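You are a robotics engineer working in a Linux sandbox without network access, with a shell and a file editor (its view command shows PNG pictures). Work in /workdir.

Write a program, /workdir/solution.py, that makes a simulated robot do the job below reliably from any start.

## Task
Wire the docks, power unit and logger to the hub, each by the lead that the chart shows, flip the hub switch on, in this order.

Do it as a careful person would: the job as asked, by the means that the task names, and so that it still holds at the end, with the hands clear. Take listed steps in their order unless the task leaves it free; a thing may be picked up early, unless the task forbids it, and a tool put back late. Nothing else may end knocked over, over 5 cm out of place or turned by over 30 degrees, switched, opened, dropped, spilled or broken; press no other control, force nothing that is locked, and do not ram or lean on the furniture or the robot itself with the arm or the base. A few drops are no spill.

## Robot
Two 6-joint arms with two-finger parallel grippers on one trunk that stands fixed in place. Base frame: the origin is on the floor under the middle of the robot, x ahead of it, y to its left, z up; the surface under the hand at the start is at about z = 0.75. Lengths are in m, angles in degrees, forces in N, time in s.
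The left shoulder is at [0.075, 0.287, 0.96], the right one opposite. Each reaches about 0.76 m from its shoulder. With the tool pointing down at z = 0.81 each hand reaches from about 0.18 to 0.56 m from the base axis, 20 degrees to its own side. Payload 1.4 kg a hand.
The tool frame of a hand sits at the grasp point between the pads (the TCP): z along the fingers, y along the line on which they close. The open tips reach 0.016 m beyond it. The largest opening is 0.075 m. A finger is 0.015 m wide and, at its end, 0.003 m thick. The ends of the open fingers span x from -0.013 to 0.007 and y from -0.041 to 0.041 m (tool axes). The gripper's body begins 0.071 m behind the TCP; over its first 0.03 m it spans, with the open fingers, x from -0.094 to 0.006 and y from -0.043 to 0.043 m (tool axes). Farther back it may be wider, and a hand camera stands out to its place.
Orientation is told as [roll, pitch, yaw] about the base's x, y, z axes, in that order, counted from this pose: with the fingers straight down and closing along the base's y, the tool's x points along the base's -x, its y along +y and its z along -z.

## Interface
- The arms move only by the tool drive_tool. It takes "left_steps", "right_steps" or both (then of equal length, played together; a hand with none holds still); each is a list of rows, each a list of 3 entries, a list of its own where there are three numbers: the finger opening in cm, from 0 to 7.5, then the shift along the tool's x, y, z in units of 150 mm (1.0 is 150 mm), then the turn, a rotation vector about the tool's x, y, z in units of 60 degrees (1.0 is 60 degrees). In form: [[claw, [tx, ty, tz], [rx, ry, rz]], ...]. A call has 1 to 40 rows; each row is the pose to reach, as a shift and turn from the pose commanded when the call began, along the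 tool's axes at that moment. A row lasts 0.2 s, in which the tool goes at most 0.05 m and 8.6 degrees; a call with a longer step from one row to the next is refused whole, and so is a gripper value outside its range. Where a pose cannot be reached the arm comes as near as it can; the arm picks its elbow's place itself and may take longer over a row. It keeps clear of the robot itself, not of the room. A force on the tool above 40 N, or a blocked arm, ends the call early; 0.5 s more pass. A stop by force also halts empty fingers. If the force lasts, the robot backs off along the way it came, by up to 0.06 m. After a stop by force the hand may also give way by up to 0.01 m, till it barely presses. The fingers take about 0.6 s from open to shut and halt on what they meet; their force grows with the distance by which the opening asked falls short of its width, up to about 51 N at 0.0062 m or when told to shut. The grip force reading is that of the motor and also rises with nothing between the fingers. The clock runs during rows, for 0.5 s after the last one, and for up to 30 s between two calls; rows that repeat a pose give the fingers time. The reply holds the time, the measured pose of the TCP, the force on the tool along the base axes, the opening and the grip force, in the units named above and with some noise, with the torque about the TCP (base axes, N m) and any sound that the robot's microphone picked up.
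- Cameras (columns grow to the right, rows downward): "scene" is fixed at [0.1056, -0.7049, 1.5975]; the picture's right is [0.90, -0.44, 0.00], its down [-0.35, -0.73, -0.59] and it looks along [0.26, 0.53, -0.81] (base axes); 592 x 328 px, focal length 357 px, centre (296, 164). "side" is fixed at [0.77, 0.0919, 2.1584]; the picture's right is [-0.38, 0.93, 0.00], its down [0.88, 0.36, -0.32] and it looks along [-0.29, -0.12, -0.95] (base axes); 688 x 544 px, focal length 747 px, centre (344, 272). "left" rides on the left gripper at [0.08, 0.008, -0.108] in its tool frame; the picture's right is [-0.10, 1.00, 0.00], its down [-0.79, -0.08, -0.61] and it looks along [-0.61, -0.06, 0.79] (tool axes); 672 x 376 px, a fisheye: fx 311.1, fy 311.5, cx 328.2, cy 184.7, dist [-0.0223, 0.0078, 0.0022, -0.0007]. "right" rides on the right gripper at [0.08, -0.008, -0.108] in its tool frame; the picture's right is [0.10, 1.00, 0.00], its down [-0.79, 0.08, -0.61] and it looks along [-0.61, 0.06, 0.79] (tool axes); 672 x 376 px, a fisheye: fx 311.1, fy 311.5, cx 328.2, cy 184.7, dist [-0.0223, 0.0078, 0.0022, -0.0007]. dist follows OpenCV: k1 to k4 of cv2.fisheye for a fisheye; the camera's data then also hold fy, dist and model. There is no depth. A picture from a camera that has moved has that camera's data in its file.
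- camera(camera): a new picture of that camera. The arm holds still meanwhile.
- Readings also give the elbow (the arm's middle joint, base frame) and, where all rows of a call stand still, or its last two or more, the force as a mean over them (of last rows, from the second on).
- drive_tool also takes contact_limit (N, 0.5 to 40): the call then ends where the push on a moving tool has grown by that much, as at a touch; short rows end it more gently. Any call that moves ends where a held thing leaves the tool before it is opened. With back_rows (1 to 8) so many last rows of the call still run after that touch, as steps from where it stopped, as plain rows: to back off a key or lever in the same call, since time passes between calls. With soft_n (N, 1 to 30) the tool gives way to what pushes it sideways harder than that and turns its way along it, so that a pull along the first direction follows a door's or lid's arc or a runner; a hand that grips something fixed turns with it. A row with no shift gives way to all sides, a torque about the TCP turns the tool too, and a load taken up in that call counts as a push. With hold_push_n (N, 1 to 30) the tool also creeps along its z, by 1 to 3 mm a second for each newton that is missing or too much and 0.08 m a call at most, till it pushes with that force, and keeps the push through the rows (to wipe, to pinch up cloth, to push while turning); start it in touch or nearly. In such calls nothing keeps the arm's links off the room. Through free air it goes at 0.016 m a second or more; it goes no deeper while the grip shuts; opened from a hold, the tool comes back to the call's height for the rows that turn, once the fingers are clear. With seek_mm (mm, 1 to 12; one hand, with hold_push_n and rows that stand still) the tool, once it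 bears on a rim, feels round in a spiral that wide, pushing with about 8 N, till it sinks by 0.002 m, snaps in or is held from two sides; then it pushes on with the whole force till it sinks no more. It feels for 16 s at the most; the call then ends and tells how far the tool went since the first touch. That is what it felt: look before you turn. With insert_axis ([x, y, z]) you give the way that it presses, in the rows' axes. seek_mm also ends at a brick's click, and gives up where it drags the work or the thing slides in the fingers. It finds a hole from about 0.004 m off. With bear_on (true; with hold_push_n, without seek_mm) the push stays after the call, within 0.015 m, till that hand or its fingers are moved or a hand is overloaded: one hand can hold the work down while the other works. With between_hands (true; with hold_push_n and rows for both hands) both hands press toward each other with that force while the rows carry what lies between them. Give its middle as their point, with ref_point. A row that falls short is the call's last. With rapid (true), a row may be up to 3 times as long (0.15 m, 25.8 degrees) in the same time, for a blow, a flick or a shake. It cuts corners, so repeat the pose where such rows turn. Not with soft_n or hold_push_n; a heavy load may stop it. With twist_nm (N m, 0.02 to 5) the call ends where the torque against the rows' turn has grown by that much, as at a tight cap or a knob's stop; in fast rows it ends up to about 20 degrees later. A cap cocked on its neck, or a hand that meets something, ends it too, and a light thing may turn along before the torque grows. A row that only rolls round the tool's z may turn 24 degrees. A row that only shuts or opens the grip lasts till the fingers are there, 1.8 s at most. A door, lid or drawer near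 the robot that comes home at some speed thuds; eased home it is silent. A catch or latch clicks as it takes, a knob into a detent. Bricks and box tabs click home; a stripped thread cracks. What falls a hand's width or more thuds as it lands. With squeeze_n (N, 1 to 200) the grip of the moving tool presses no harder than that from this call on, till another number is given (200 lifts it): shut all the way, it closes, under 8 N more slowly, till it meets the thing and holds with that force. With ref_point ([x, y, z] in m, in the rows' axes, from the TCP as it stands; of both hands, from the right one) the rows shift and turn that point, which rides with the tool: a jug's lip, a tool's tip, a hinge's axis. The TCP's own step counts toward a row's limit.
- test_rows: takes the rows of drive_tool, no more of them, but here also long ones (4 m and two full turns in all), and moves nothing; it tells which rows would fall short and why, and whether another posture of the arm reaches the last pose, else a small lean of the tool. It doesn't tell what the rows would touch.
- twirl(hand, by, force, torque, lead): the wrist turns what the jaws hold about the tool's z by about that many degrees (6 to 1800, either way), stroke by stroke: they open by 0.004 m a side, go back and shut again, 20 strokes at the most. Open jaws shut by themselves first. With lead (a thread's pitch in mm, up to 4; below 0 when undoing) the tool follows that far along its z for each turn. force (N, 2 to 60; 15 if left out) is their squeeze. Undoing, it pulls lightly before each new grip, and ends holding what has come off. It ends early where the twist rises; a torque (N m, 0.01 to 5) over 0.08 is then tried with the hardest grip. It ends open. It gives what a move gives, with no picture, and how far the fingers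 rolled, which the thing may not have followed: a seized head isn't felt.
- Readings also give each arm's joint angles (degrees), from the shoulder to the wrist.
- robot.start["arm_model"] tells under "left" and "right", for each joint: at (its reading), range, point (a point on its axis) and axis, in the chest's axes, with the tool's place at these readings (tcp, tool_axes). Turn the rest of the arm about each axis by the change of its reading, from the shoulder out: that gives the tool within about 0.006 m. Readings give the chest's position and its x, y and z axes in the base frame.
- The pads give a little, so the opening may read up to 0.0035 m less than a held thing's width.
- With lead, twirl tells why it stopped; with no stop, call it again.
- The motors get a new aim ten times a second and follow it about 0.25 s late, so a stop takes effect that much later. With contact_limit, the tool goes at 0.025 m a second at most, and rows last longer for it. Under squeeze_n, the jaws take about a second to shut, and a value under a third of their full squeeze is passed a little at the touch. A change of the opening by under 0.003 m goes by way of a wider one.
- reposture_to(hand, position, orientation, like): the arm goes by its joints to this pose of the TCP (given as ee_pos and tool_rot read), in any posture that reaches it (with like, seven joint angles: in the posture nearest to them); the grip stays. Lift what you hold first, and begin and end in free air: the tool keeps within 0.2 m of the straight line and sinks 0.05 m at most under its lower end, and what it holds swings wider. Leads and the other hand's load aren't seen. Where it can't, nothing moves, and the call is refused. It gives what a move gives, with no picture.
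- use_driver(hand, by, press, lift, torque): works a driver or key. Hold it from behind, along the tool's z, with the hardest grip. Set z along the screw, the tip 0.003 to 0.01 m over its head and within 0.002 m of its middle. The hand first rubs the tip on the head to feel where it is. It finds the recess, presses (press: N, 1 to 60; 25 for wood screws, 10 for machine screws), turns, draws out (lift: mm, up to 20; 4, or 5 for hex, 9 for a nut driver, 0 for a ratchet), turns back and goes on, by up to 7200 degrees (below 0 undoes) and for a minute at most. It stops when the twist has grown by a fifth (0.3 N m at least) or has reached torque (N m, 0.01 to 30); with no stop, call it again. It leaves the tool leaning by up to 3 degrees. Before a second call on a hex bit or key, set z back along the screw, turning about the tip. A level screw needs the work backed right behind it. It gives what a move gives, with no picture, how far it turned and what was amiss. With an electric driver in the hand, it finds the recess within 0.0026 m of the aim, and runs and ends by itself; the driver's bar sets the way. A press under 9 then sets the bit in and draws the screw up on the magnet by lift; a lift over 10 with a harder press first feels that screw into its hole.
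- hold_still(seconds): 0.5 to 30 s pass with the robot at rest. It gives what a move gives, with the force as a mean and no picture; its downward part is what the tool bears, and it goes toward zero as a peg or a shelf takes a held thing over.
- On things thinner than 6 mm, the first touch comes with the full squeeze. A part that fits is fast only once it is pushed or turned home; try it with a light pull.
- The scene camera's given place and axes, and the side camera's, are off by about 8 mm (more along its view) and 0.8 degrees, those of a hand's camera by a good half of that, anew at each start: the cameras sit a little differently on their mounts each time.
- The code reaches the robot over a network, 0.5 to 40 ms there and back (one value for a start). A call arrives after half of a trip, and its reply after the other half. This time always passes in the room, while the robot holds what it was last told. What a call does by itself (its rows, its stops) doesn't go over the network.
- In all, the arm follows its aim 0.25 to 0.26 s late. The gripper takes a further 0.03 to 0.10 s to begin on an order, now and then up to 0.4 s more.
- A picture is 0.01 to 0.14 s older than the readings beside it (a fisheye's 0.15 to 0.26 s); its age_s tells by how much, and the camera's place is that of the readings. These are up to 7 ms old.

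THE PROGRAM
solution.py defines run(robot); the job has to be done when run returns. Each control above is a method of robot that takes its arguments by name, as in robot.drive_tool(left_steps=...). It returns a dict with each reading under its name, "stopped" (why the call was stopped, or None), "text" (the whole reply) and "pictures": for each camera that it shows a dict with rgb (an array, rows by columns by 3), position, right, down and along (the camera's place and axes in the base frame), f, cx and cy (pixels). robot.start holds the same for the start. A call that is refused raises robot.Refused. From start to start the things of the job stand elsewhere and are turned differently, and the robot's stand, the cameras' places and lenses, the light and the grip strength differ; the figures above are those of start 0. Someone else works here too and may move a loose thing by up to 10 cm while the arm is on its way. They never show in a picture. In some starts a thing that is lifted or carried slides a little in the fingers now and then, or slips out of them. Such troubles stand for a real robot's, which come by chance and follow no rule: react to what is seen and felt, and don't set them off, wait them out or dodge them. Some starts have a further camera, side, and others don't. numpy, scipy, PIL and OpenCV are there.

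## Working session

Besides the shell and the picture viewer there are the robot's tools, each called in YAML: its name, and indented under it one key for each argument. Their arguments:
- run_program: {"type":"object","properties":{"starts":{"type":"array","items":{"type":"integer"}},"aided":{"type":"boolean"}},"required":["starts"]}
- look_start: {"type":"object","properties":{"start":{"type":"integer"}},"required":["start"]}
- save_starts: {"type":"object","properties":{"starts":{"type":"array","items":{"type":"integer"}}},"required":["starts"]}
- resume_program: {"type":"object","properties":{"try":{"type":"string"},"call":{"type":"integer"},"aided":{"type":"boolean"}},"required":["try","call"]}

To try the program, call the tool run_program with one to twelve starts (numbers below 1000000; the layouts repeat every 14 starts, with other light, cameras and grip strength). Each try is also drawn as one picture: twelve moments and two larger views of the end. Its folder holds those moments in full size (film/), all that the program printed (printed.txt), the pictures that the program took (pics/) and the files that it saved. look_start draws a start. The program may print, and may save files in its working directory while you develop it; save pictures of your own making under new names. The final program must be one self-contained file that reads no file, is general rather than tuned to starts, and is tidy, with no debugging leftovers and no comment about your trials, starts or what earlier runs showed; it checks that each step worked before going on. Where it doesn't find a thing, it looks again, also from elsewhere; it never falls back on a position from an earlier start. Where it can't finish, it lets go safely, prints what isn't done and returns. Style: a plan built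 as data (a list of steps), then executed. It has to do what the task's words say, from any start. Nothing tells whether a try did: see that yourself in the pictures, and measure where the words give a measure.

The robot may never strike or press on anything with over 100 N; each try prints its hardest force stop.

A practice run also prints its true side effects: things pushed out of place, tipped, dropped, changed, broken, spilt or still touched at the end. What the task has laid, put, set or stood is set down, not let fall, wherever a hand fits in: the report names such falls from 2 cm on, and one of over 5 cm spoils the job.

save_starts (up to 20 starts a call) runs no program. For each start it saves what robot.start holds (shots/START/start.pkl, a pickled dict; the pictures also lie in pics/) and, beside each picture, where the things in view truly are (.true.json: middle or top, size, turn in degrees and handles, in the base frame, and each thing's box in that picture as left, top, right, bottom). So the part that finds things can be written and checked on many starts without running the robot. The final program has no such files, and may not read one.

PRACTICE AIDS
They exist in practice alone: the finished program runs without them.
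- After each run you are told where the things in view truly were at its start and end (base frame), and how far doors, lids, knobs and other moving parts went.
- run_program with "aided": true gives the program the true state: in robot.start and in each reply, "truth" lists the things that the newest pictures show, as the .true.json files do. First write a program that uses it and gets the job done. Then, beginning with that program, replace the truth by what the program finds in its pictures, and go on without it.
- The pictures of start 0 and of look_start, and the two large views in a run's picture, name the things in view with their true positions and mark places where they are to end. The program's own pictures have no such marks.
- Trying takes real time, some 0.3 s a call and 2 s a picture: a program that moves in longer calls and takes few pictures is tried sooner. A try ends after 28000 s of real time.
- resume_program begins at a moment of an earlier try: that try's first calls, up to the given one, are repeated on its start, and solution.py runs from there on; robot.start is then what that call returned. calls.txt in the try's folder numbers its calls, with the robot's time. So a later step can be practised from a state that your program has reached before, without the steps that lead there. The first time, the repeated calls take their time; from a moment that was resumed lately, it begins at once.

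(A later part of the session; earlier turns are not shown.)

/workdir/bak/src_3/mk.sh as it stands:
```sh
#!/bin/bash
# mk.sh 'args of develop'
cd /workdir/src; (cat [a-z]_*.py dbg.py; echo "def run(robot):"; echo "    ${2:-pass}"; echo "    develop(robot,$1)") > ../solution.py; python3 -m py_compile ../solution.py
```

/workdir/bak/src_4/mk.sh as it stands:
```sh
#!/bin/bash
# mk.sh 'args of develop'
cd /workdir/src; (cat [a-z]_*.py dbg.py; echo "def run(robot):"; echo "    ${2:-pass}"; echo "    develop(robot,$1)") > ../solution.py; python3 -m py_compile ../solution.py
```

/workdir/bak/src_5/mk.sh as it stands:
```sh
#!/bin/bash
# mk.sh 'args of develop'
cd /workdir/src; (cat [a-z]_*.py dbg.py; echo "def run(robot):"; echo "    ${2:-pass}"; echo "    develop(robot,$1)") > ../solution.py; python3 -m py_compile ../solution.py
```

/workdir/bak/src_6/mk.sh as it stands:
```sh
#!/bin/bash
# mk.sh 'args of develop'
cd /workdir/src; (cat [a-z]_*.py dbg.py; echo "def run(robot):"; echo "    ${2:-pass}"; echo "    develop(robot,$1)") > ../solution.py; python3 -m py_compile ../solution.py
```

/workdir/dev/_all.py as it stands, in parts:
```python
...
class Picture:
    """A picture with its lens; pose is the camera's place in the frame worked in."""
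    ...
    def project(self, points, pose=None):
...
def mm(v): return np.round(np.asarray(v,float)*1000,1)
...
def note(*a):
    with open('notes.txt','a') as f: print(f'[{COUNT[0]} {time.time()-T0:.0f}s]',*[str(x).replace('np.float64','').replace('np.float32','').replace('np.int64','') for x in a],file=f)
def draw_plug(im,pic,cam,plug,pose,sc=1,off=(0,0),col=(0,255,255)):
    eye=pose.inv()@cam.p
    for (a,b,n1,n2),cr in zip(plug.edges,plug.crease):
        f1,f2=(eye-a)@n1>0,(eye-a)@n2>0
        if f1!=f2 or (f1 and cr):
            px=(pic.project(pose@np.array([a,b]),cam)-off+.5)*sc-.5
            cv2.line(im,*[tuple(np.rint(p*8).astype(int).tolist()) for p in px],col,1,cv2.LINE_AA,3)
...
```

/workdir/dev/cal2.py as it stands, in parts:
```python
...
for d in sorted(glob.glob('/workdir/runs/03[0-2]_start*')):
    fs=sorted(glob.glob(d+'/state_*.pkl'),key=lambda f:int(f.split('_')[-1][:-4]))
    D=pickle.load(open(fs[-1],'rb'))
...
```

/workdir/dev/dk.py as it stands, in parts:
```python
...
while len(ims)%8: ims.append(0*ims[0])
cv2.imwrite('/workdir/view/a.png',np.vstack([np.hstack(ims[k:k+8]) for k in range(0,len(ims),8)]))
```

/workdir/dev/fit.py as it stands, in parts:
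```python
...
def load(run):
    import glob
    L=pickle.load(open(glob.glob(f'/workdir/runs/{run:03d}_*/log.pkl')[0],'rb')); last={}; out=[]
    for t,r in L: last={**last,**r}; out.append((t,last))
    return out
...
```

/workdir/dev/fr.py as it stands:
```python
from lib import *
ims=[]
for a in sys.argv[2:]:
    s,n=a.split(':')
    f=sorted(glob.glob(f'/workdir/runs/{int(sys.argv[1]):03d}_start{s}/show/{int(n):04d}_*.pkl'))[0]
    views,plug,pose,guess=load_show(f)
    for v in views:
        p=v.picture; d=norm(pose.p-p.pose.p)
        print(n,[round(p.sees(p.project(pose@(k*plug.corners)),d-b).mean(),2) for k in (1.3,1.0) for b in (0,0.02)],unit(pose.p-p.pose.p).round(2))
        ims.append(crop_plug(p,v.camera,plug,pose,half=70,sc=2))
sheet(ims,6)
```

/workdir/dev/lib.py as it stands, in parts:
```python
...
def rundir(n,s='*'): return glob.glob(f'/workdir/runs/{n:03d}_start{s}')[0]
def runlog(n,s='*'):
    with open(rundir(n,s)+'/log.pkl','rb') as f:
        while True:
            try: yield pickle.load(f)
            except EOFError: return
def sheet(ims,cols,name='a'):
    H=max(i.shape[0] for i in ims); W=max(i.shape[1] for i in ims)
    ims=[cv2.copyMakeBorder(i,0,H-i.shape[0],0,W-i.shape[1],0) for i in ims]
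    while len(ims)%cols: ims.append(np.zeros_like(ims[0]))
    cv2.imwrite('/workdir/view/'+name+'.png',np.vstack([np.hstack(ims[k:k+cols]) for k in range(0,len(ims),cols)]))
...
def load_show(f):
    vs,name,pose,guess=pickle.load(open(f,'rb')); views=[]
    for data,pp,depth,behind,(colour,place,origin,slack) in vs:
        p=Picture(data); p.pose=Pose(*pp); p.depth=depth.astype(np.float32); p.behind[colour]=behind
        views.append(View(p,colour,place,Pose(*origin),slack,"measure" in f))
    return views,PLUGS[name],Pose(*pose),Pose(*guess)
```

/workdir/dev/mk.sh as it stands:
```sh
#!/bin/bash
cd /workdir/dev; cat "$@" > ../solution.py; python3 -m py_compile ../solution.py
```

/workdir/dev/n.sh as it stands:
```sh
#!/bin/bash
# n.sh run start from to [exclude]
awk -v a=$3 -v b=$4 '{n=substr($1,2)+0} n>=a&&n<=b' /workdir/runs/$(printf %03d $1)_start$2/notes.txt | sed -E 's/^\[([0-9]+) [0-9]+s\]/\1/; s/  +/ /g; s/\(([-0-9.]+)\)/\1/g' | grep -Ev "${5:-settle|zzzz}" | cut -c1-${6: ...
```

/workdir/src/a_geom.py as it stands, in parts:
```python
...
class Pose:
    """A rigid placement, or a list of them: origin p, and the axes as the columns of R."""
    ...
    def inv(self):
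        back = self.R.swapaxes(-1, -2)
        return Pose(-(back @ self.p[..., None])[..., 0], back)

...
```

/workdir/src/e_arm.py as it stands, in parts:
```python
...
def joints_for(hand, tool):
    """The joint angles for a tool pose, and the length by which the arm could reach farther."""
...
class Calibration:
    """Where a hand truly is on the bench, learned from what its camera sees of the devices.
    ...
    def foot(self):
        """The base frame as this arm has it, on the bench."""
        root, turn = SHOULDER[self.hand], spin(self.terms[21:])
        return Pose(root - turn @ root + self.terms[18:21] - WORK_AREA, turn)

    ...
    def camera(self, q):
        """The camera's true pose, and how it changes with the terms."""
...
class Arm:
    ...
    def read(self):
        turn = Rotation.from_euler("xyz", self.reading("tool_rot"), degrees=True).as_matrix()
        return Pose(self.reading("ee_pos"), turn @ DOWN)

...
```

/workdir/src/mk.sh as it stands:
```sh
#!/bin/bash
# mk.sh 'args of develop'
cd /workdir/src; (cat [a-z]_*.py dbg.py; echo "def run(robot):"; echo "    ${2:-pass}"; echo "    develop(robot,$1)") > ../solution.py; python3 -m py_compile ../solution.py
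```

```bash
cd /workdir; python3 - <<'E'
import pickle
for s in (24,25):
    with open(f'/workdir/runs/035_start{s}/log.pkl','rb') as f:
        for _ in range(4): r=pickle.load(f)
    print(open(f'/workdir/runs/035_start{s}/notes.txt').read().split('\n')[-12:])
E
grep -h " left 9 " runs/035_start2[45]/notes.txt
src/mk.sh 'steps=[0,7]' 'ss=Job.set_switch; Job.set_switch=lambda s,g:(s.slide_knob(s.find_knob([]),-0.002,6),s.find_knob([])) if s.arms["left"].model.terms[18]>0 else (ss(s,g),s.slide_knob(s.find_knob([]),0.003,12),s.find_knob([]))'
```

```text
['[87 109s] right way out 0 0 [0. 0.]', '[87 109s] right travel [ -34.8 -114.9  100.4] 3 0.3 [0. 0.] 0.0', '[93 113s] right settle [-1.4 -0.3  0.3] [ 0.9 -0.1 -0.3] [-0.03  0.17 -0.16 -0.09 -0.02 -0.18]', '[95 114s] right settle [ 0.5 -0.6 -0. ] [-0.03  0.17 -0.16 -0.09 -0.02 -0.18]', '[98 117s] slid 10.9 [ 2.6 -1.2  0.8]mm [-0.5  0.  -0.3]deg [-7.0, -1.1, -0.7]', '[104 119s] right way out 0 0 [0. 0.]', '[104 119s] right way out 0 0 [0. 0.]', '[104 120s] right travel [ -26.8 -109.   116.4] 0 0.2 [0. 0.] 0.0', '[107 122s] knob [  -1. -115.   41.] 0.76 (140, 0.87)', '[107 122s] right way out 0 0 [0. 0.]', '[107 122s] right travel [-141.7 -289.5  247.1] 12 1.0 [0. 0.] 0.0', '']
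['[87 105s] right way out 0 0 [0. 0.]', '[87 105s] right travel [ -34.8 -113.9  100.4] 3 0.4 [0. 0.] 0.0', '[91 108s] right settle [-0.5  0.6  0.6] [0. 0. 0. 0. 0. 0.]', '[93 110s] right settle [-0.5  0.4 -0.4] [0. 0. 0. 0. 0. 0.]', '[96 112s] slid 10.8 [ 1.8 -3.1  0.5]mm [-0.6  0.3 -0.4]deg [-6.7, 0.3, 0.9]', '[102 115s] right way out 0 0 [0. 0.]', '[102 115s] right way out 0 0 [0. 0.]', '[102 115s] right travel [ -26.8 -109.   116.4] 0 0.2 [0. 0.] 0.0', '[105 118s] knob [   0. -115.   41.] 0.78 (148, 0.91)', '[105 118s] right way out 0 0 [0. 0.]', '[105 118s] right travel [-206.7 -296.9  250. ] 0 1.1 [0. 0.] 0.0', '']
[31 44s] left 9 [ 0.7  2.9 -4.9] [ 0.1  0.  -0.4 -0.  -0.5 -0.3 -0.9 -0.4 -1.6] [ 19.4 -30.6  -1.1]
[31 42s] left 9 [ 5.2  2.1 -2.4] [ 0.2  0.4  0.1  0.4 -0.7  0.3 -3.4  0.8  1.4] [-38.8 -28.5   3.4]
```

run_program:
  starts: [24,25]

```text
start 24: the program ran to its end; ended at 96 s after 86 calls; force stops 0; side effects: none; picture: runs/036_start24/film.png
truly, at the start (base frame, m): red lead middle [0.223, 0.101, 0.752]; red plug middle [0.212, -0.063, 0.754], turned 176.0 degrees; red plug middle [0.233, 0.265, 0.754], turned -4.0 degrees; yellow lead middle [0.286, -0.187, 0.752]; yellow plug middle [0.309, -0.024, 0.754], turned -8.0 degrees; yellow plug middle [0.266, -0.349, 0.754], turned 172.0 degrees; green lead middle [0.257, 0.16, 0.752]; green plug middle [0.248, -0.004, 0.754], turned 177.0 degrees; green plug middle [0.267, 0.324, 0.754], turned -3.0 degrees; blue lead middle [0.341, -0.218, 0.755]; blue plug middle [0.375, -0.058, 0.754], turned -10.0 degrees; blue plug middle [0.316, -0.381, 0.754], turned 170.0 degrees; black lead middle [0.274, 0.099, 0.753]; black plug middle [0.263, -0.066, 0.755], turned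 176.0 degrees; black plug middle [0.286, 0.264, 0.755], turned -4.0 degrees; white lead middle [0.408, -0.315, 0.753]
truly, at the end (base frame, m): red lead middle [0.223, 0.101, 0.752]; red plug middle [0.212, -0.063, 0.754], turned 176.0 degrees; red plug middle [0.233, 0.265, 0.754], turned -4.0 degrees; yellow lead middle [0.286, -0.187, 0.752]; yellow plug middle [0.309, -0.024, 0.754], turned -8.0 degrees; yellow plug middle [0.266, -0.349, 0.754], turned 172.0 degrees; green lead middle [0.257, 0.16, 0.752]; green plug middle [0.248, -0.004, 0.754], turned 177.0 degrees; green plug middle [0.267, 0.324, 0.754], turned -3.0 degrees; blue lead middle [0.341, -0.218, 0.755]; blue plug middle [0.375, -0.058, 0.754], turned -10.0 degrees; blue plug middle [0.316, -0.381, 0.754], turned 170.0 degrees; black lead middle [0.274, 0.099, 0.753]; black plug middle [0.263, -0.066, 0.755], turned 176.0 degrees; black plug middle [0.286, 0.264, 0.755], turned -4.0 degrees; white lead middle [0.408, -0.315, 0.753]
seated 0 calls 86 time 102 cpu 21 MB 420

start 25: the program ran to its end; ended at 124 s after 115 calls; force stops 0; side effects: none; picture: runs/036_start25/film.png
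truly, at the start (base frame, m): red lead middle [0.405, 0.182, 0.752]; red plug middle [0.354, 0.025, 0.754], turned 163.0 degrees; red plug middle [0.455, 0.338, 0.754], turned -18.0 degrees; yellow lead middle [0.39, -0.206, 0.752]; yellow plug middle [0.397, -0.041, 0.754], turned -2.0 degrees; yellow plug middle [0.386, -0.37, 0.754], turned -179.0 degrees; green lead middle [0.265, 0.194, 0.752]; green plug middle [0.248, 0.03, 0.754], turned 174.0 degrees; green plug middle [0.284, 0.357, 0.754], turned -6.0 degrees; blue lead middle [0.35, -0.243, 0.752]; blue plug middle [0.358, -0.078, 0.754], turned -3.0 degrees; blue plug middle [0.341, -0.407, 0.754], turned 177.0 degrees; black lead middle [0.409, 0.21, 0.754]; black plug middle [0.42, 0.045, 0.755], turned -178.0 degrees; black plug middle [0.398, 0.374, 0.755], turned 3.0 degrees; white lead middle [0.411, -0.271, 0.753]
truly, at the end (base frame, m): red lead middle [0.405, 0.182, 0.752]; red plug middle [0.354, 0.025, 0.754], turned 163.0 degrees; red plug middle [0.455, 0.338, 0.754], turned -18.0 degrees; yellow lead middle [0.39, -0.206, 0.752]; yellow plug middle [0.397, -0.041, 0.754], turned -2.0 degrees; yellow plug middle [0.386, -0.37, 0.754], turned -179.0 degrees; green lead middle [0.265, 0.194, 0.752]; green plug middle [0.248, 0.03, 0.754], turned 174.0 degrees; green plug middle [0.284, 0.357, 0.754], turned -6.0 degrees; blue lead middle [0.35, -0.243, 0.752]; blue plug middle [0.358, -0.078, 0.754], turned -3.0 degrees; blue plug middle [0.341, -0.407, 0.754], turned 177.0 degrees; black lead middle [0.409, 0.21, 0.754]; black plug middle [0.42, 0.045, 0.755], turned -178.0 degrees; black plug middle [0.398, 0.374, 0.755], turned 3.0 degrees; white lead middle [0.411, -0.271, 0.753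]
seated 0 calls 115 time 117 cpu 21 MB 420
```

```bash
cd /workdir/dev; grep -hE "knob|slid " ../runs/036_start2[45]/notes.txt | cut -c1-150; ./n.sh 33 22 445 545 'travel|settle|way out|relaxed' 210 | head -40
```

```text
[66 87s] knob [ -13. -117.   41.] 0.73 (136, 0.94)
[75 95s] slid 10.9 [-3.   3.  -1.3]mm [0.8 0.1 0.5]deg [8.2, 0.9, -0.1]
[84 100s] knob [ -14. -115.   41.] 0.75 (149, 0.9)
[66 83s] knob [ -13. -116.   41.] 0.76 (132, 0.9)
[79 93s] slid 10.8 [14.6 -0.8 -0.5]mm [-0.  -0.4 -0.3]deg [-3.3, 0.0, 0.8]
[88 98s] knob [   0. -115.   41.] 0.78 (149, 0.9)
[91 101s] knob [   0. -115.   41.] 0.74 (142, 0.92)
[104 110s] slid 10.9 [ 4.6 -3.   1.1]mm [ 0.  -0.7 -0.8]deg [-13.1, -1.3, -1.6]
[113 115s] knob [  -1. -115.   41.] 0.77 (139, 0.86)
445 ===== 3 wire red
445 ----- red USB-A 1 False
448 search red [-160. 0. 0.] (62, 0.89) [(30, [-83.0, -3.0, 4.0]), (29, [-117.0, 314.0, 5.0]), (5, [-93.0, 41.0, 5.0]), (3, [-83.0, 24.0, 4.0])]
451 inspect USB-A [-81.6 -11.1 4.8] yaw -173.6 dip 1.1 roll 0.5 [161, 143] [[0.9, 0.56]] (60, 0.97)
456 inspect USB-A [-81.5 -11. 4.8] yaw -173.5 dip 0.6 roll 2.0 [206, 182] [[0.91, 0.57], [0.91, 0.63]] (105, 0.78)
461 inspect USB-A [-81.2 -11.1 5.1] yaw -173.4 dip 0.9 roll 1.7 [230, 205] [[0.91, 0.56], [0.82, 0.65]] (98, 0.77)
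468 inspect USB-C [-118.6 318.1 4.9] yaw 6.3 dip -1.1 roll -1.6 [154, 179] [[0.35, 0.68], [0.85, 0.67]] (57, 0.68)
471 search red [-160. 0. 0.] (71, 0.88) [(54, [-94.0, -10.0, 29.0]), (26, [-123.0, 301.0, 17.0]), (2, [-100.0, 58.0, 4.0]), (-2, [-82.0, 24.0, 4.0])]
474 inspect USB-C [-117.3 316.4 6.8] yaw 5.7 dip -4.3 roll 8.4 [142, 152] [[0.27, 0.69], [0.89, 0.66]] (44, 0.85)
477 search red [30. 0. 0.] (43, 0.72) [(65, [-74.0, -4.0, 31.0]), (62, [-69.0, -3.0, 47.0]), (23, [-105.0, 289.0, 32.0]), (5, [-99.0, 78.0, 4.0])]
482 search red [-160. 200. 0.] (99, 0.88) [(47, [-84.0, -1.0, 16.0]), (45, [-92.0, 16.0, 44.0]), (39, [-123.0, 298.0, 37.0]), (7, [-98.0, 61.0, 4.0])]
485 inspect USB-A [-81.2 -10.9 5.4] yaw -172.3 dip 1.3 roll 1.5 [190, 180] [[0.73, 0.61], [0.81, 0.56]] (110, 0.81)
490 search red [-160. -200. 0.] (93, 0.88) [(46, [-88.0, -25.0, 32.0]), (1, [-89.0, 36.0, 9.0])]
493 inspect USB-A [-82. -10.1 5.4] yaw -172.6 dip 1.5 roll -1.1 [203, 181] [[0.56, 0.6], [0.84, 0.6]] (102, 0.75)
496 search red [ 30. 250. 0.] (10, 0.5) [(28, [-72.0, 18.0, 35.0]), (-2, [-111.0, 267.0, 9.0]), (-3, [-92.0, 128.0, 5.0]), (-9, [-108.0, 201.0, 4.0])]
499 inspect USB-C [-87.7 -0.8 37.2] yaw 174.6 dip -49.4 roll -14.5 [131, 136] [[0.75, 0.52]] (64, 0.88)
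504 search red [ 30. -250. 0.] (17, 0.94) [(22, [-72.0, -34.0, 30.0])]
507 inspect USB-A [-82. -9.2 11.1] yaw -176.4 dip -19.3 roll -7.3 [153, 141] [[0.89, 0.58]] (62, 0.93)
514 search red [-160. 360. 0.] (97, 0.85) [(52, [-134.0, 325.0, 72.0]), (40, [-130.0, 321.0, 54.0]), (27, [-107.0, 76.0, 71.0]), (-9, [-106.0, 189.0, 7.0])]
517 inspect USB-C [-119.8 317.4 12.9] yaw 9.5 dip -13.1 roll 14.8 [62, 71] [[0.74, 0.65], [0.38, 0.0]] (52, 0.9)
522 search red [-160. -360. 0.] (103, 0.9) [(24, [-90.0, -41.0, 30.0])]
525 inspect USB-A [-81.8 -10.3 5.5] yaw -176.0 dip -3.8 roll 0.7 [159, 151] [[0.08, 0.59], [0.84, 0.6]] (104, 0.78)
525 TROUBLE the red lead's USB-A plug was not found
529 search red [-160. 0. 0.] (58, 0.87) [(59, [-81.0, -10.0, 5.0]), (29, [-118.0, 316.0, 4.0]), (15, [-84.0, 4.0, 4.0]), (1, [-100.0, 84.0, 4.0])]
532 inspect USB-A [-81.2 -11.2 5. ] yaw -173.4 dip -1.2 roll 1.0 [172, 145] [[0.9, 0.61]] (63, 0.93)
537 inspect USB-A [-81. -11.3 4.7] yaw -173.3 dip -1.4 roll 1.6 [217, 183] [[0.91, 0.62], [0.89, 0.65]] (98, 0.75)
542 inspect USB-A [-81.2 -11.2 4.8] yaw -173.2 dip -0.4 roll 0.7 [331, 278] [[0.9, 0.61], [0.85, 0.61]] (92, 0.71)
542 plan right 1 10.8 start 1.4 seat 3.3 twist 0 48 7 1 ('right', (90, 1, 3.0), (45, 3, -27.0), 0.7, 2.2, 1.3)
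```

```bash
cd /workdir/dev; python3 - <<'E'
import cv2,numpy as np
ims=[]
for f in ['033_start24/film/00_0s.png','033_start24/film/09_1199s.png','033_start24/film/11_1415s.png','035_start24/film/00_0s.png']+[sorted(__import__('glob').glob('/workdir/runs/035_start24/film/*'))[-1][14:]]:
    im=cv2.imread('/workdir/runs/'+f); print(im.shape)
    h,w=im.shape[:2]; c=im[int(h*.47):int(h*.68),int(w*.46):int(w*.58)]
    c=cv2.resize(c,None,fx=5,fy=5,interpolation=cv2.INTER_CUBIC); c=np.clip(255*(c/255.)**0.6,0,255).astype(np.uint8); cv2.putText(c,f[:3]+f[-12:],(2,14),0,0.5,(0,255,255),1); ims.append(c)
cv2.imwrite('/workdir/view/a.png',np.hstack(ims))
E
```

```text
(400, 640, 3)
(400, 640, 3)
(400, 640, 3)
(400, 640, 3)
(400, 640, 3)
```

View /workdir/view/a.png

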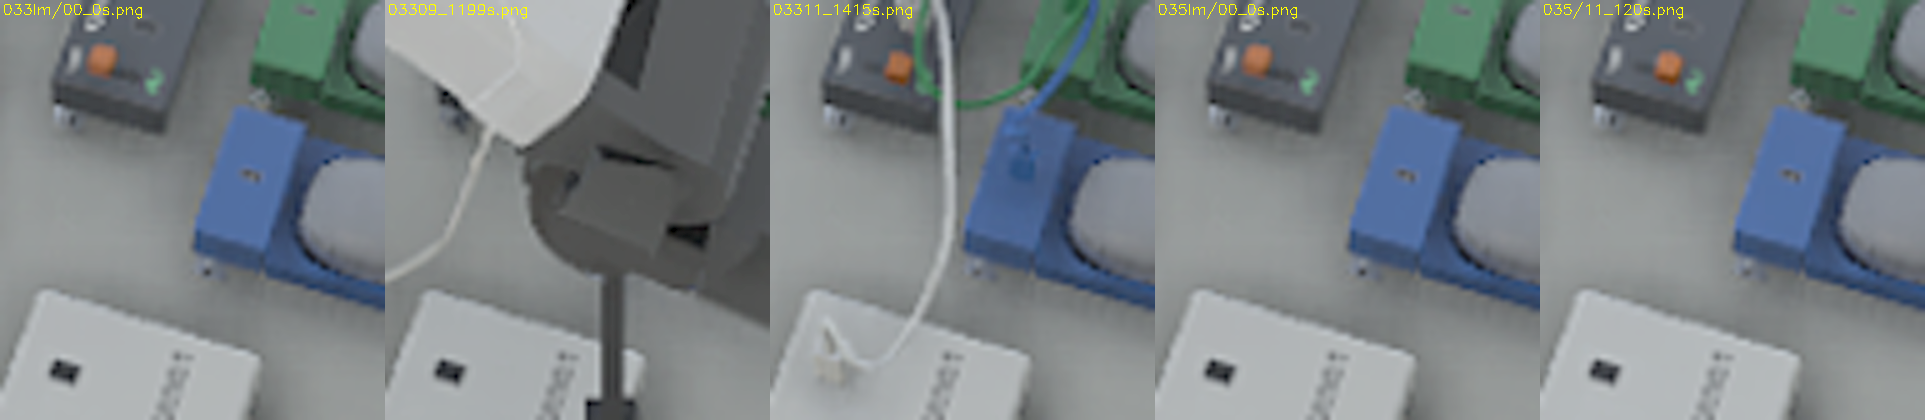

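```bash
cd /workdir/dev; python3 fr.py 33 22:451 22:456 22:461 22:485 22:493 22:537 22:542 | sed 's/np.float64//g'; grep -n "def inspect" -A42 ../src/g_job.py | tail -24
```

```text
451 [(1.0), (1.0), (1.0), (1.0)] [ 0.13 -0.1  -0.99]
456 [(1.0), (1.0), (1.0), (1.0)] [ 0.13 -0.1  -0.99]
456 [(0.29), (0.29), (0.29), (0.29)] [ 0.69 -0.   -0.72]
461 [(1.0), (1.0), (1.0), (1.0)] [ 0.13 -0.1  -0.99]
461 [(0.46), (0.46), (0.42), (0.42)] [ 0.69  0.1  -0.72]
485 [(1.0), (1.0), (1.0), (1.0)] [ 0.23 -0.57 -0.79]
485 [(1.0), (1.0), (1.0), (1.0)] [ 0.7  -0.13 -0.7 ]
493 [(1.0), (1.0), (1.0), (1.0)] [ 0.22  0.49 -0.84]
493 [(1.0), (1.0), (1.0), (1.0)] [ 0.65 -0.07 -0.76]
537 [(1.0), (1.0), (1.0), (1.0)] [ 0.18 -0.05 -0.98]
537 [(0.33), (0.33), (0.29), (0.29)] [ 0.69  0.01 -0.72]
542 [(1.0), (1.0), (1.0), (1.0)] [ 0.18 -0.05 -0.98]
542 [(1.0), (1.0), (1.0), (1.0)] [ 0.67  0.09 -0.74]
123-        for _ in range(3):
124-            pictures = [picture for picture in pictures if framed(picture)][-1:]
125-            pictures.append(self.look_at(pose @ MIDDLE, 0.2, aslant))
126-            starts = [pose] + [pose for _, pose in search_plugs(load.plug, load.colour, pictures, along_ray, 1)]
127-            views = [View(picture, load.colour, starts[-1] @ MIDDLE) for picture in pictures]
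128-            fits = [(*fit_resting(plug, views, starts), plug) for plug in kinds]
129-            pose, _, plug = max(fits, key=lambda fit: fit[1])
130-            fill, sharpness = np.transpose([view.agreement(plug, pose) for view in views])
131-            note('inspect', plug.name, desc(pose), [round(f[1]) for f in fits], np.round([fill, sharpness], 2).T.tolist(), pictures[-1].quality)  #D
132-            show('inspect', views, plug, pose, starts[-1])  #D
133-            if not load.may_lie_at(pose @ MIDDLE):
134-                break
135-            if framed(pictures[-1]) and (fill[-1] < least_fill or sharpness[-1] < LEAST_SHARPNESS - leniency):
136-                if convincing is None:
137-                    break
138-                pose, convincing, spurned = convincing, None, [pictures.pop()]
139-            elif framed(pictures[-1]) and sharpness[-1] > 0.57:
140-                convincing = pose
141-            if sum(map(framed, pictures)) == 2 and fill[0] > least_fill - 0.4 and sharpness[0] > LEAST_SHARPNESS - 0.07 - leniency:
142-                return pose, pictures if plug is load.plug else None
143-        return pose, None
144-
145-    def pick(self, load, leniency):
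146-        plug = load.plug
```

View /workdir/view/a.png

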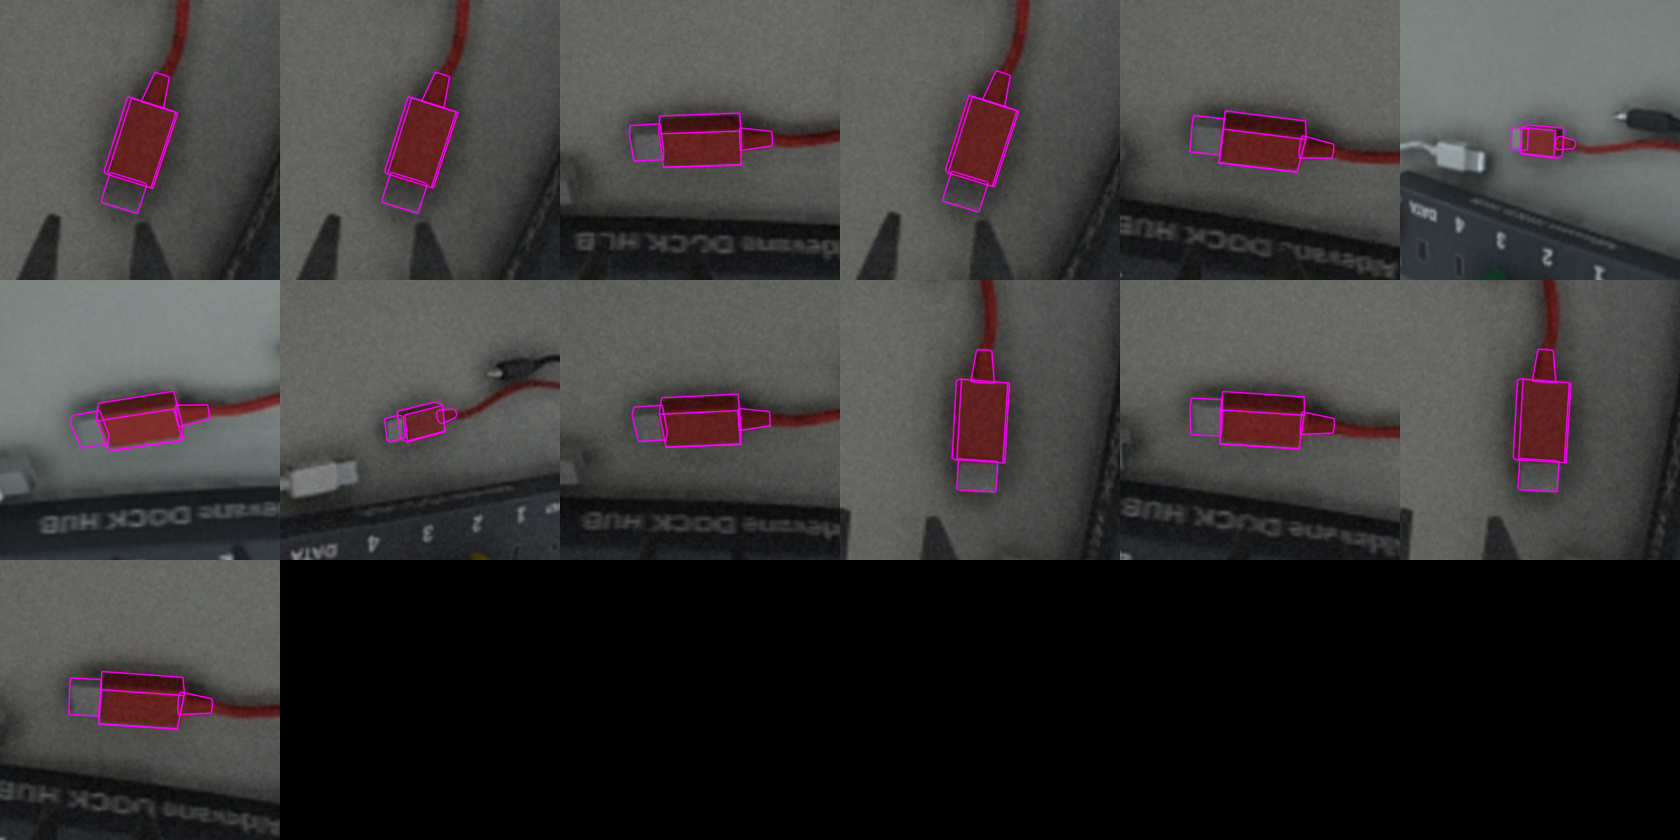

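```bash
cd /workdir/dev; cat > dm.py <<'E'
from lib import *
ims=[]
for a in sys.argv[2:]:
    s,n=a.split(':')
    f=sorted(glob.glob(f'/workdir/runs/{int(sys.argv[1]):03d}_start{s}/show/{int(n):04d}_*.pkl'))[0]
    views,plug,pose,guess=load_show(f)
    p=views[-1].picture; im=np.clip(255*(p.rgb[...,::-1]/255.)**0.6,0,255).astype(np.uint8)
    m=cv2.resize((p.depth<0.06).astype(np.uint8),im.shape[1::-1],interpolation=0)>0
    im[m,2]=np.minimum(im[m,2].astype(int)+90,255); draw_plug(im,p,p.pose,plug,pose)
    cv2.putText(im,a,(2,14),0,0.5,(0,255,255),1); ims.append(im[:,40:632]); print(a,mm(p.pose.p),mm(p.given.p))
sheet(ims,3)
E
python3 dm.py 33 22:456 22:461 22:542 22:485 22:493 22:537; sed -n '/^class Solid/,/^def anneal/p' ../src/a_geom.py; grep -n "def box_solid" -A4 ../src/*.py
```

```text
22:456 [-218.3  -22.7  149.5] [ 159.9 -106.3  903.4]
22:461 [-214.6  -43.2  145.8] [ 163.9 -127.9  898.8]
22:542 [-210.2  -41.9  149.6] [ 168.5 -126.5  902.9]
22:485 [-226.2    3.5  152.7] [161.6 -85.7 907. ]
22:493 [-216.6   -8.3  163.6] [161.8 -91.6 918. ]
22:537 [-215.2  -25.7  146.7] [ 163.  -110.1  899.7]
class Solid:
    """A convex body: its faces as planes, and points along its edges."""

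    def __init__(self, corners, spacing=0.02):
        hull = ConvexHull(corners)
        self.planes = np.unique(hull.equations.round(6), axis=0)
        ends = {tuple(sorted(face[[k, k - 1]])) for face in hull.simplices for k in range(3)}
        runs = [np.linspace(a, b, int(norm(a - b) / spacing) + 2) for a, b in hull.points[list(ends)]]
        self.points = np.unique(np.concatenate(runs).round(5), axis=0)

    def distance(self, points):
        planes = self.planes.astype(points.dtype)
        return (planes[:, :3] @ points.reshape(-1, 3).T + planes[:, 3:]).max(0).reshape(points.shape[:-1])

    def hit(self, origin, rays, margin=0.0):
        """How far each ray runs before it enters the body."""
        slope = rays @ self.planes[:, :3].T.astype(rays.dtype) + 1e-9
        reach = (margin - self.planes[:, :3] @ origin - self.planes[:, 3]).astype(rays.dtype) / slope
        enter, leave = np.where(slope < 0, reach, -9).max(-1), np.where(slope > 0, reach, 9).min(-1)
        return np.where((leave > enter) & (enter > 0), enter, 9)


@lru_cache(None)
def box_solid(*box):
    return Solid(box_corners(box[:3], box[3:]))


def box_distance(points, boxes):
    """From each point to the nearest of these upright boxes, each given by two corners."""
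    flat = points.reshape(-1, 3).T.astype(np.float32, order="C")
    nearest = np.full(flat.shape[1], 9, np.float32)
    for box in boxes.astype(np.float32)[..., None]:
        out = np.maximum(box[:3] - flat, flat - box[3:])
        np.minimum(nearest, np.sqrt((np.maximum(out, 0) ** 2).sum(0)) + np.minimum(out.max(0), 0), out=nearest)
    return nearest.reshape(points.shape[:-1])


def ball_distance(points, middles, radii):
    """From each point to the nearest of these balls."""
    squares = dot(points, points)[..., None] - 2 * points @ middles.swapaxes(-1, -2) + dot(middles, middles)[..., None, :]
    return (np.sqrt(np.maximum(squares, 0)) - radii).min(-1)


../src/a_geom.py:190:def box_solid(*box):
../src/a_geom.py-191-    return Solid(box_corners(box[:3], box[3:]))
../src/a_geom.py-192-
../src/a_geom.py-193-
../src/a_geom.py-194-def box_distance(points, boxes):
```

View /workdir/view/a.png

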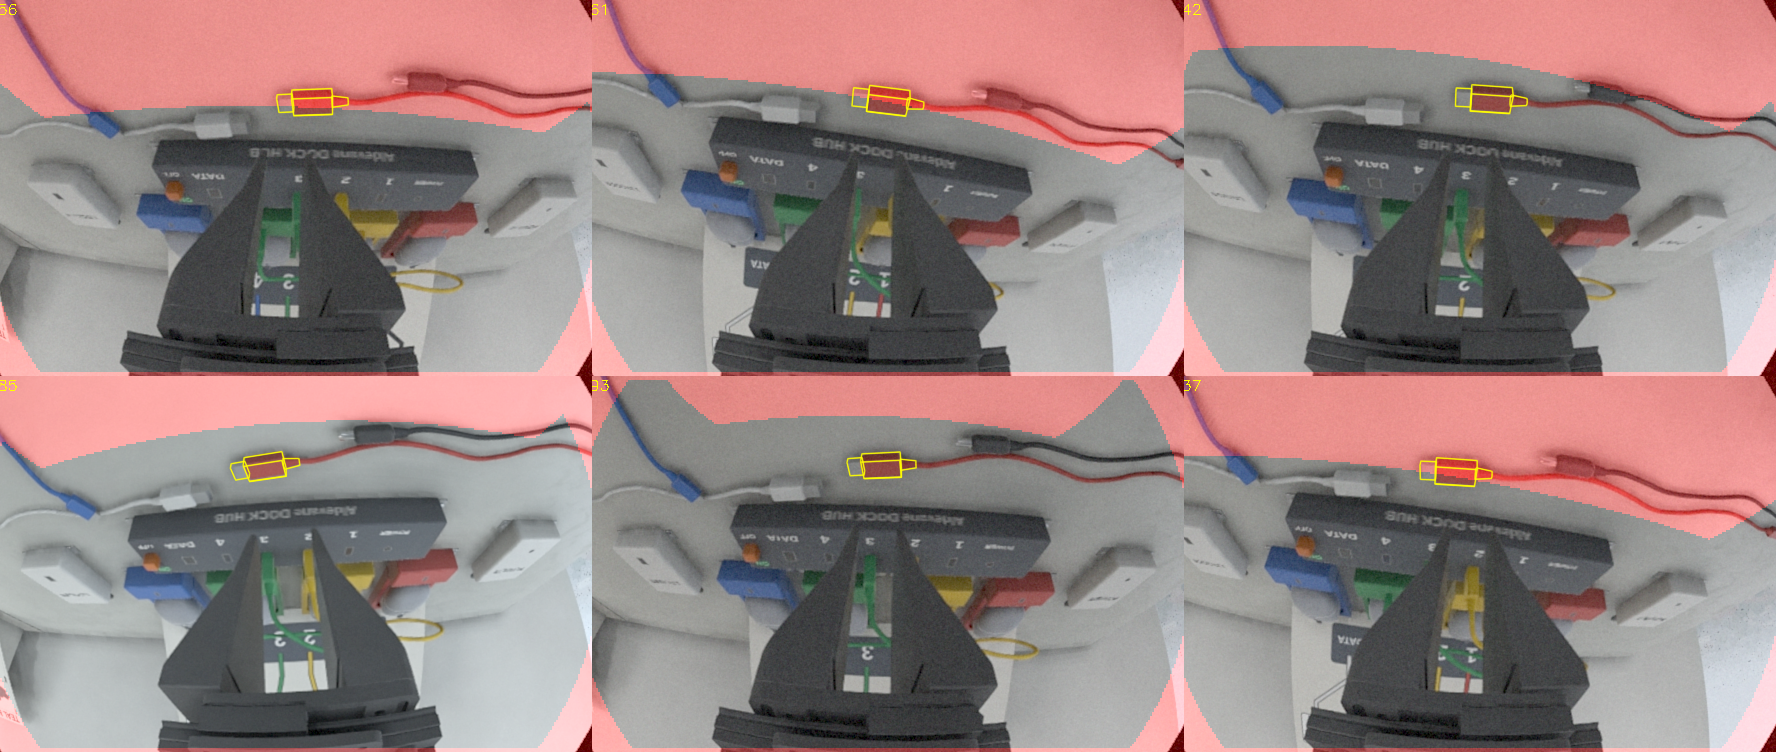

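```bash
cd /workdir/dev; cat > tk.py <<'E'
from lib import *
ims=[]
for a in sys.argv[1:]:
    r_,s,n=a.split(':'); n=int(n)
    d=rundir(int(r_),s); D=pickle.load(open(sorted(glob.glob(d+'/state_*.pkl'),key=lambda f:int(f.split('_')[-1][:-4]))[-1],'rb'))
    for k,name,arg,r in runlog(int(r_),s):
        if k==n: break
    h=arg['camera']; t,c,_,mount,*_=D['arms'][h]; m=Calibration(h,Pose(*mount)); m.terms=t
    p=Picture(r['pictures'][h]); q=joints_for(h,p.given@m.mount.inv())[0]; p.pose=m.camera(q)[0]
    im=np.clip(255*(p.rgb[...,::-1]/255.)**0.6,0,255).astype(np.uint8).copy()
    for (x,z),col in (((0.147,0.845),(0,255,0)),((0.147,0.795),(0,160,0)),((0.187,0.87),(0,0,255)),((0.16,0.85),(255,255,0))):
        pts=m.foot()@np.array([[x,y,z] for y in np.linspace(-.41,.41,400)]); ok=(p.pose.inv()@pts)[:,2]>0.01
        for u in p.project(pts[ok]): cv2.circle(im,tuple(np.rint(u).astype(int).tolist()),1,col,-1)
    cv2.putText(im,a+str(mm(m.foot().inv()@p.pose.p).round()),(42,14),0,0.5,(0,255,255),1); ims.append(im[:,40:632])
sheet(ims,3)
E
python3 tk.py 31:17:66 31:17:69 31:17:72 32:21:144 32:21:329 33:26:228 33:23:517 33:27:227 33:22:448
```

```text
Traceback (most recent call last):
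  File "/workdir/dev/tk.py", line 8, in <module>
    h=arg['camera']; t,c,_,mount,*_=D['arms'][h]; m=Calibration(h,Pose(*mount)); m.terms=t
      ~~~^^^^^^^^^^
KeyError: 'camera'
```

View /workdir/view/a.png

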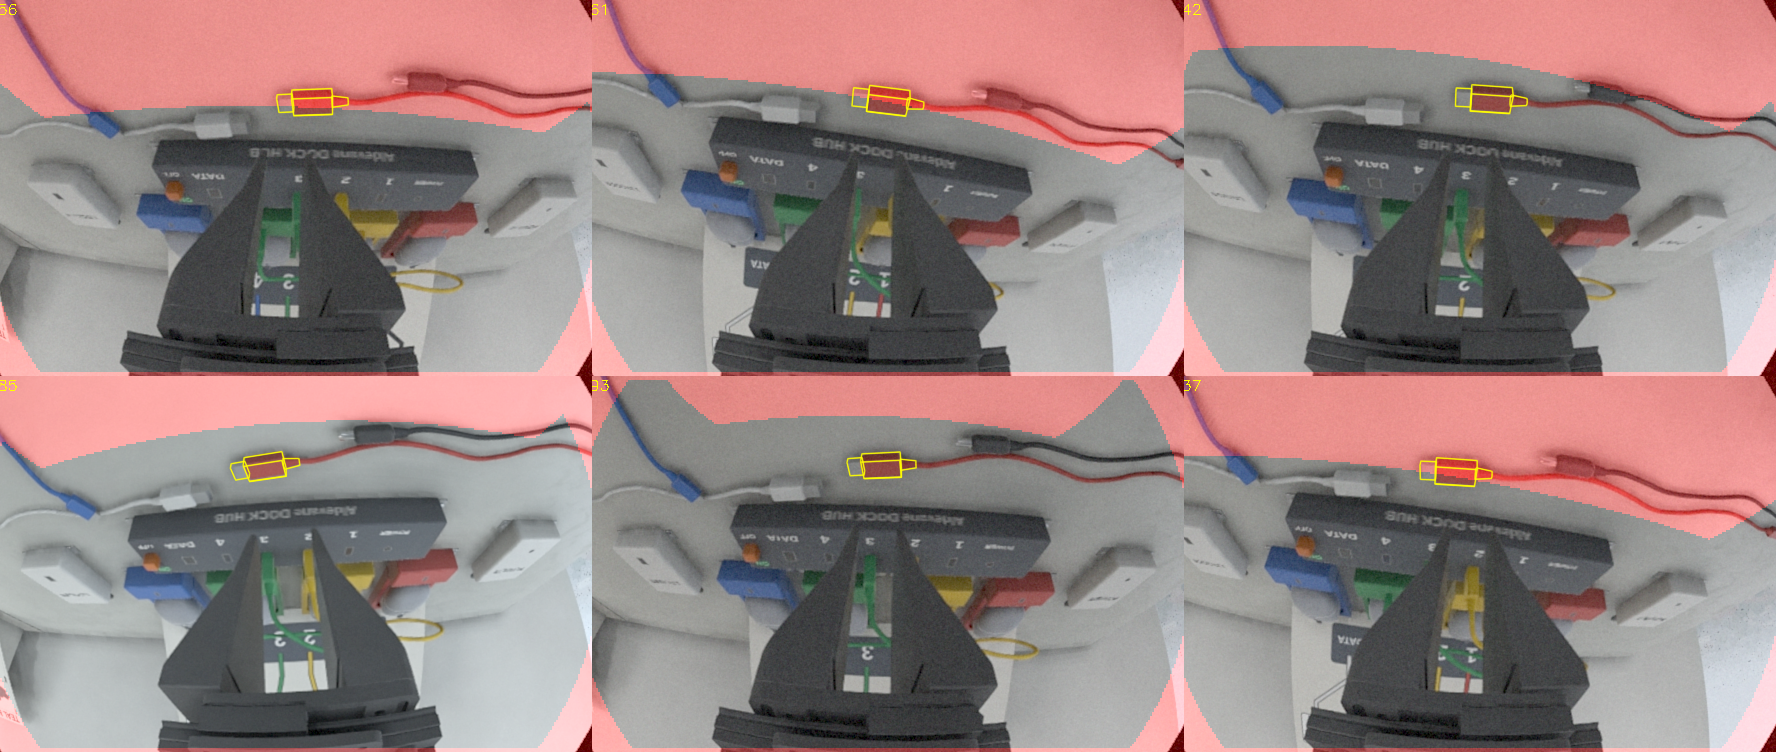

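```bash
cd /workdir; ls; ls src dev bak; wc -l src/*.py; cp -r src bak/src_7; ls runs | tail -20
```

```text
__pycache__
bak
dev
old
pics
runs
shots
solution.py
src
start0
view
bak:
src_0
src_1
src_2
src_3
src_4
src_5
src_6

dev:
_all.py
base.py
c1.py
c2.py
cal1.py
cal2.py
cal3.py
cal4.py
ch1.py
ch2.py
ch3.py
ch4.py
dk.py
dm.py
ds.py
e1.py
e2.py
e3.py
e4.py
e5.py
e6.py
e7.py
ed.py
far.py
fit.py
fr.py
full.py
gl.py
heard.py
hovers.pkl
kin.py
lg.py
lib.py
m1.pkl
m1.py
m2.py
m3.py
mask_left.npy
mask_right.npy
mk.sh
mont.py
ms.py
n.sh
names.py
ob.py
ortho.py
orthos.pkl
p1.py
p2.py
p3.py
pick.py
pk.py
pp.py
r1.pkl
r1.py
sh.py
sm.py
so.py
st1.py
st2.py
st3.py
state0.pkl
state1.pkl
state2.pkl
state3.pkl
state4.pkl
t.py
t1.py
t10.py
t11.py
t12.py
t13.pkl
t13.py
t14.py
t15.py
t2.py
t3.py
t4.py
t5.py
t6.py
t7.py
t8.py
t9.py
tips.pkl
tk.py
tr.py
u1.py
u2.py
u3.py
u4.py
u5.py
u6.py
u7.py
u8.py
u9.py
v1.py
v10.py
v2.py
v3.py
v4.py
v5.py
v6.py
v7.py
v8.py
v9.py
w1.py
white.pkl
wv.py
x1.py
x2.py
x3.py
x4.py
xc.py
y1.py
y2.py
y3.py
y4.py
y5.py
y6.py
y7.py
z1.py
z10.py
z2.py
z3.py
z4.py
z5.py
z6.py
z7.py
z8.py
z9.py
zoom.py

src:
a_geom.py
b_picture.py
c_bench.py
d_plug.py
dbg.py
e_arm.py
f_plan.py
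g_job.py
mk.sh
   209 src/a_geom.py
   118 src/b_picture.py
   153 src/c_bench.py
   210 src/d_plug.py
    99 src/dbg.py
   515 src/e_arm.py
   331 src/f_plan.py
   750 src/g_job.py
  2385 total
031_start16
031_start17
031_start18
031_start19
031_start20
031_start21
032_start19
032_start21
033_start22
033_start23
033_start24
033_start25
033_start26
033_start27
034_start24
034_start25
035_start24
035_start25
036_start24
036_start25
```

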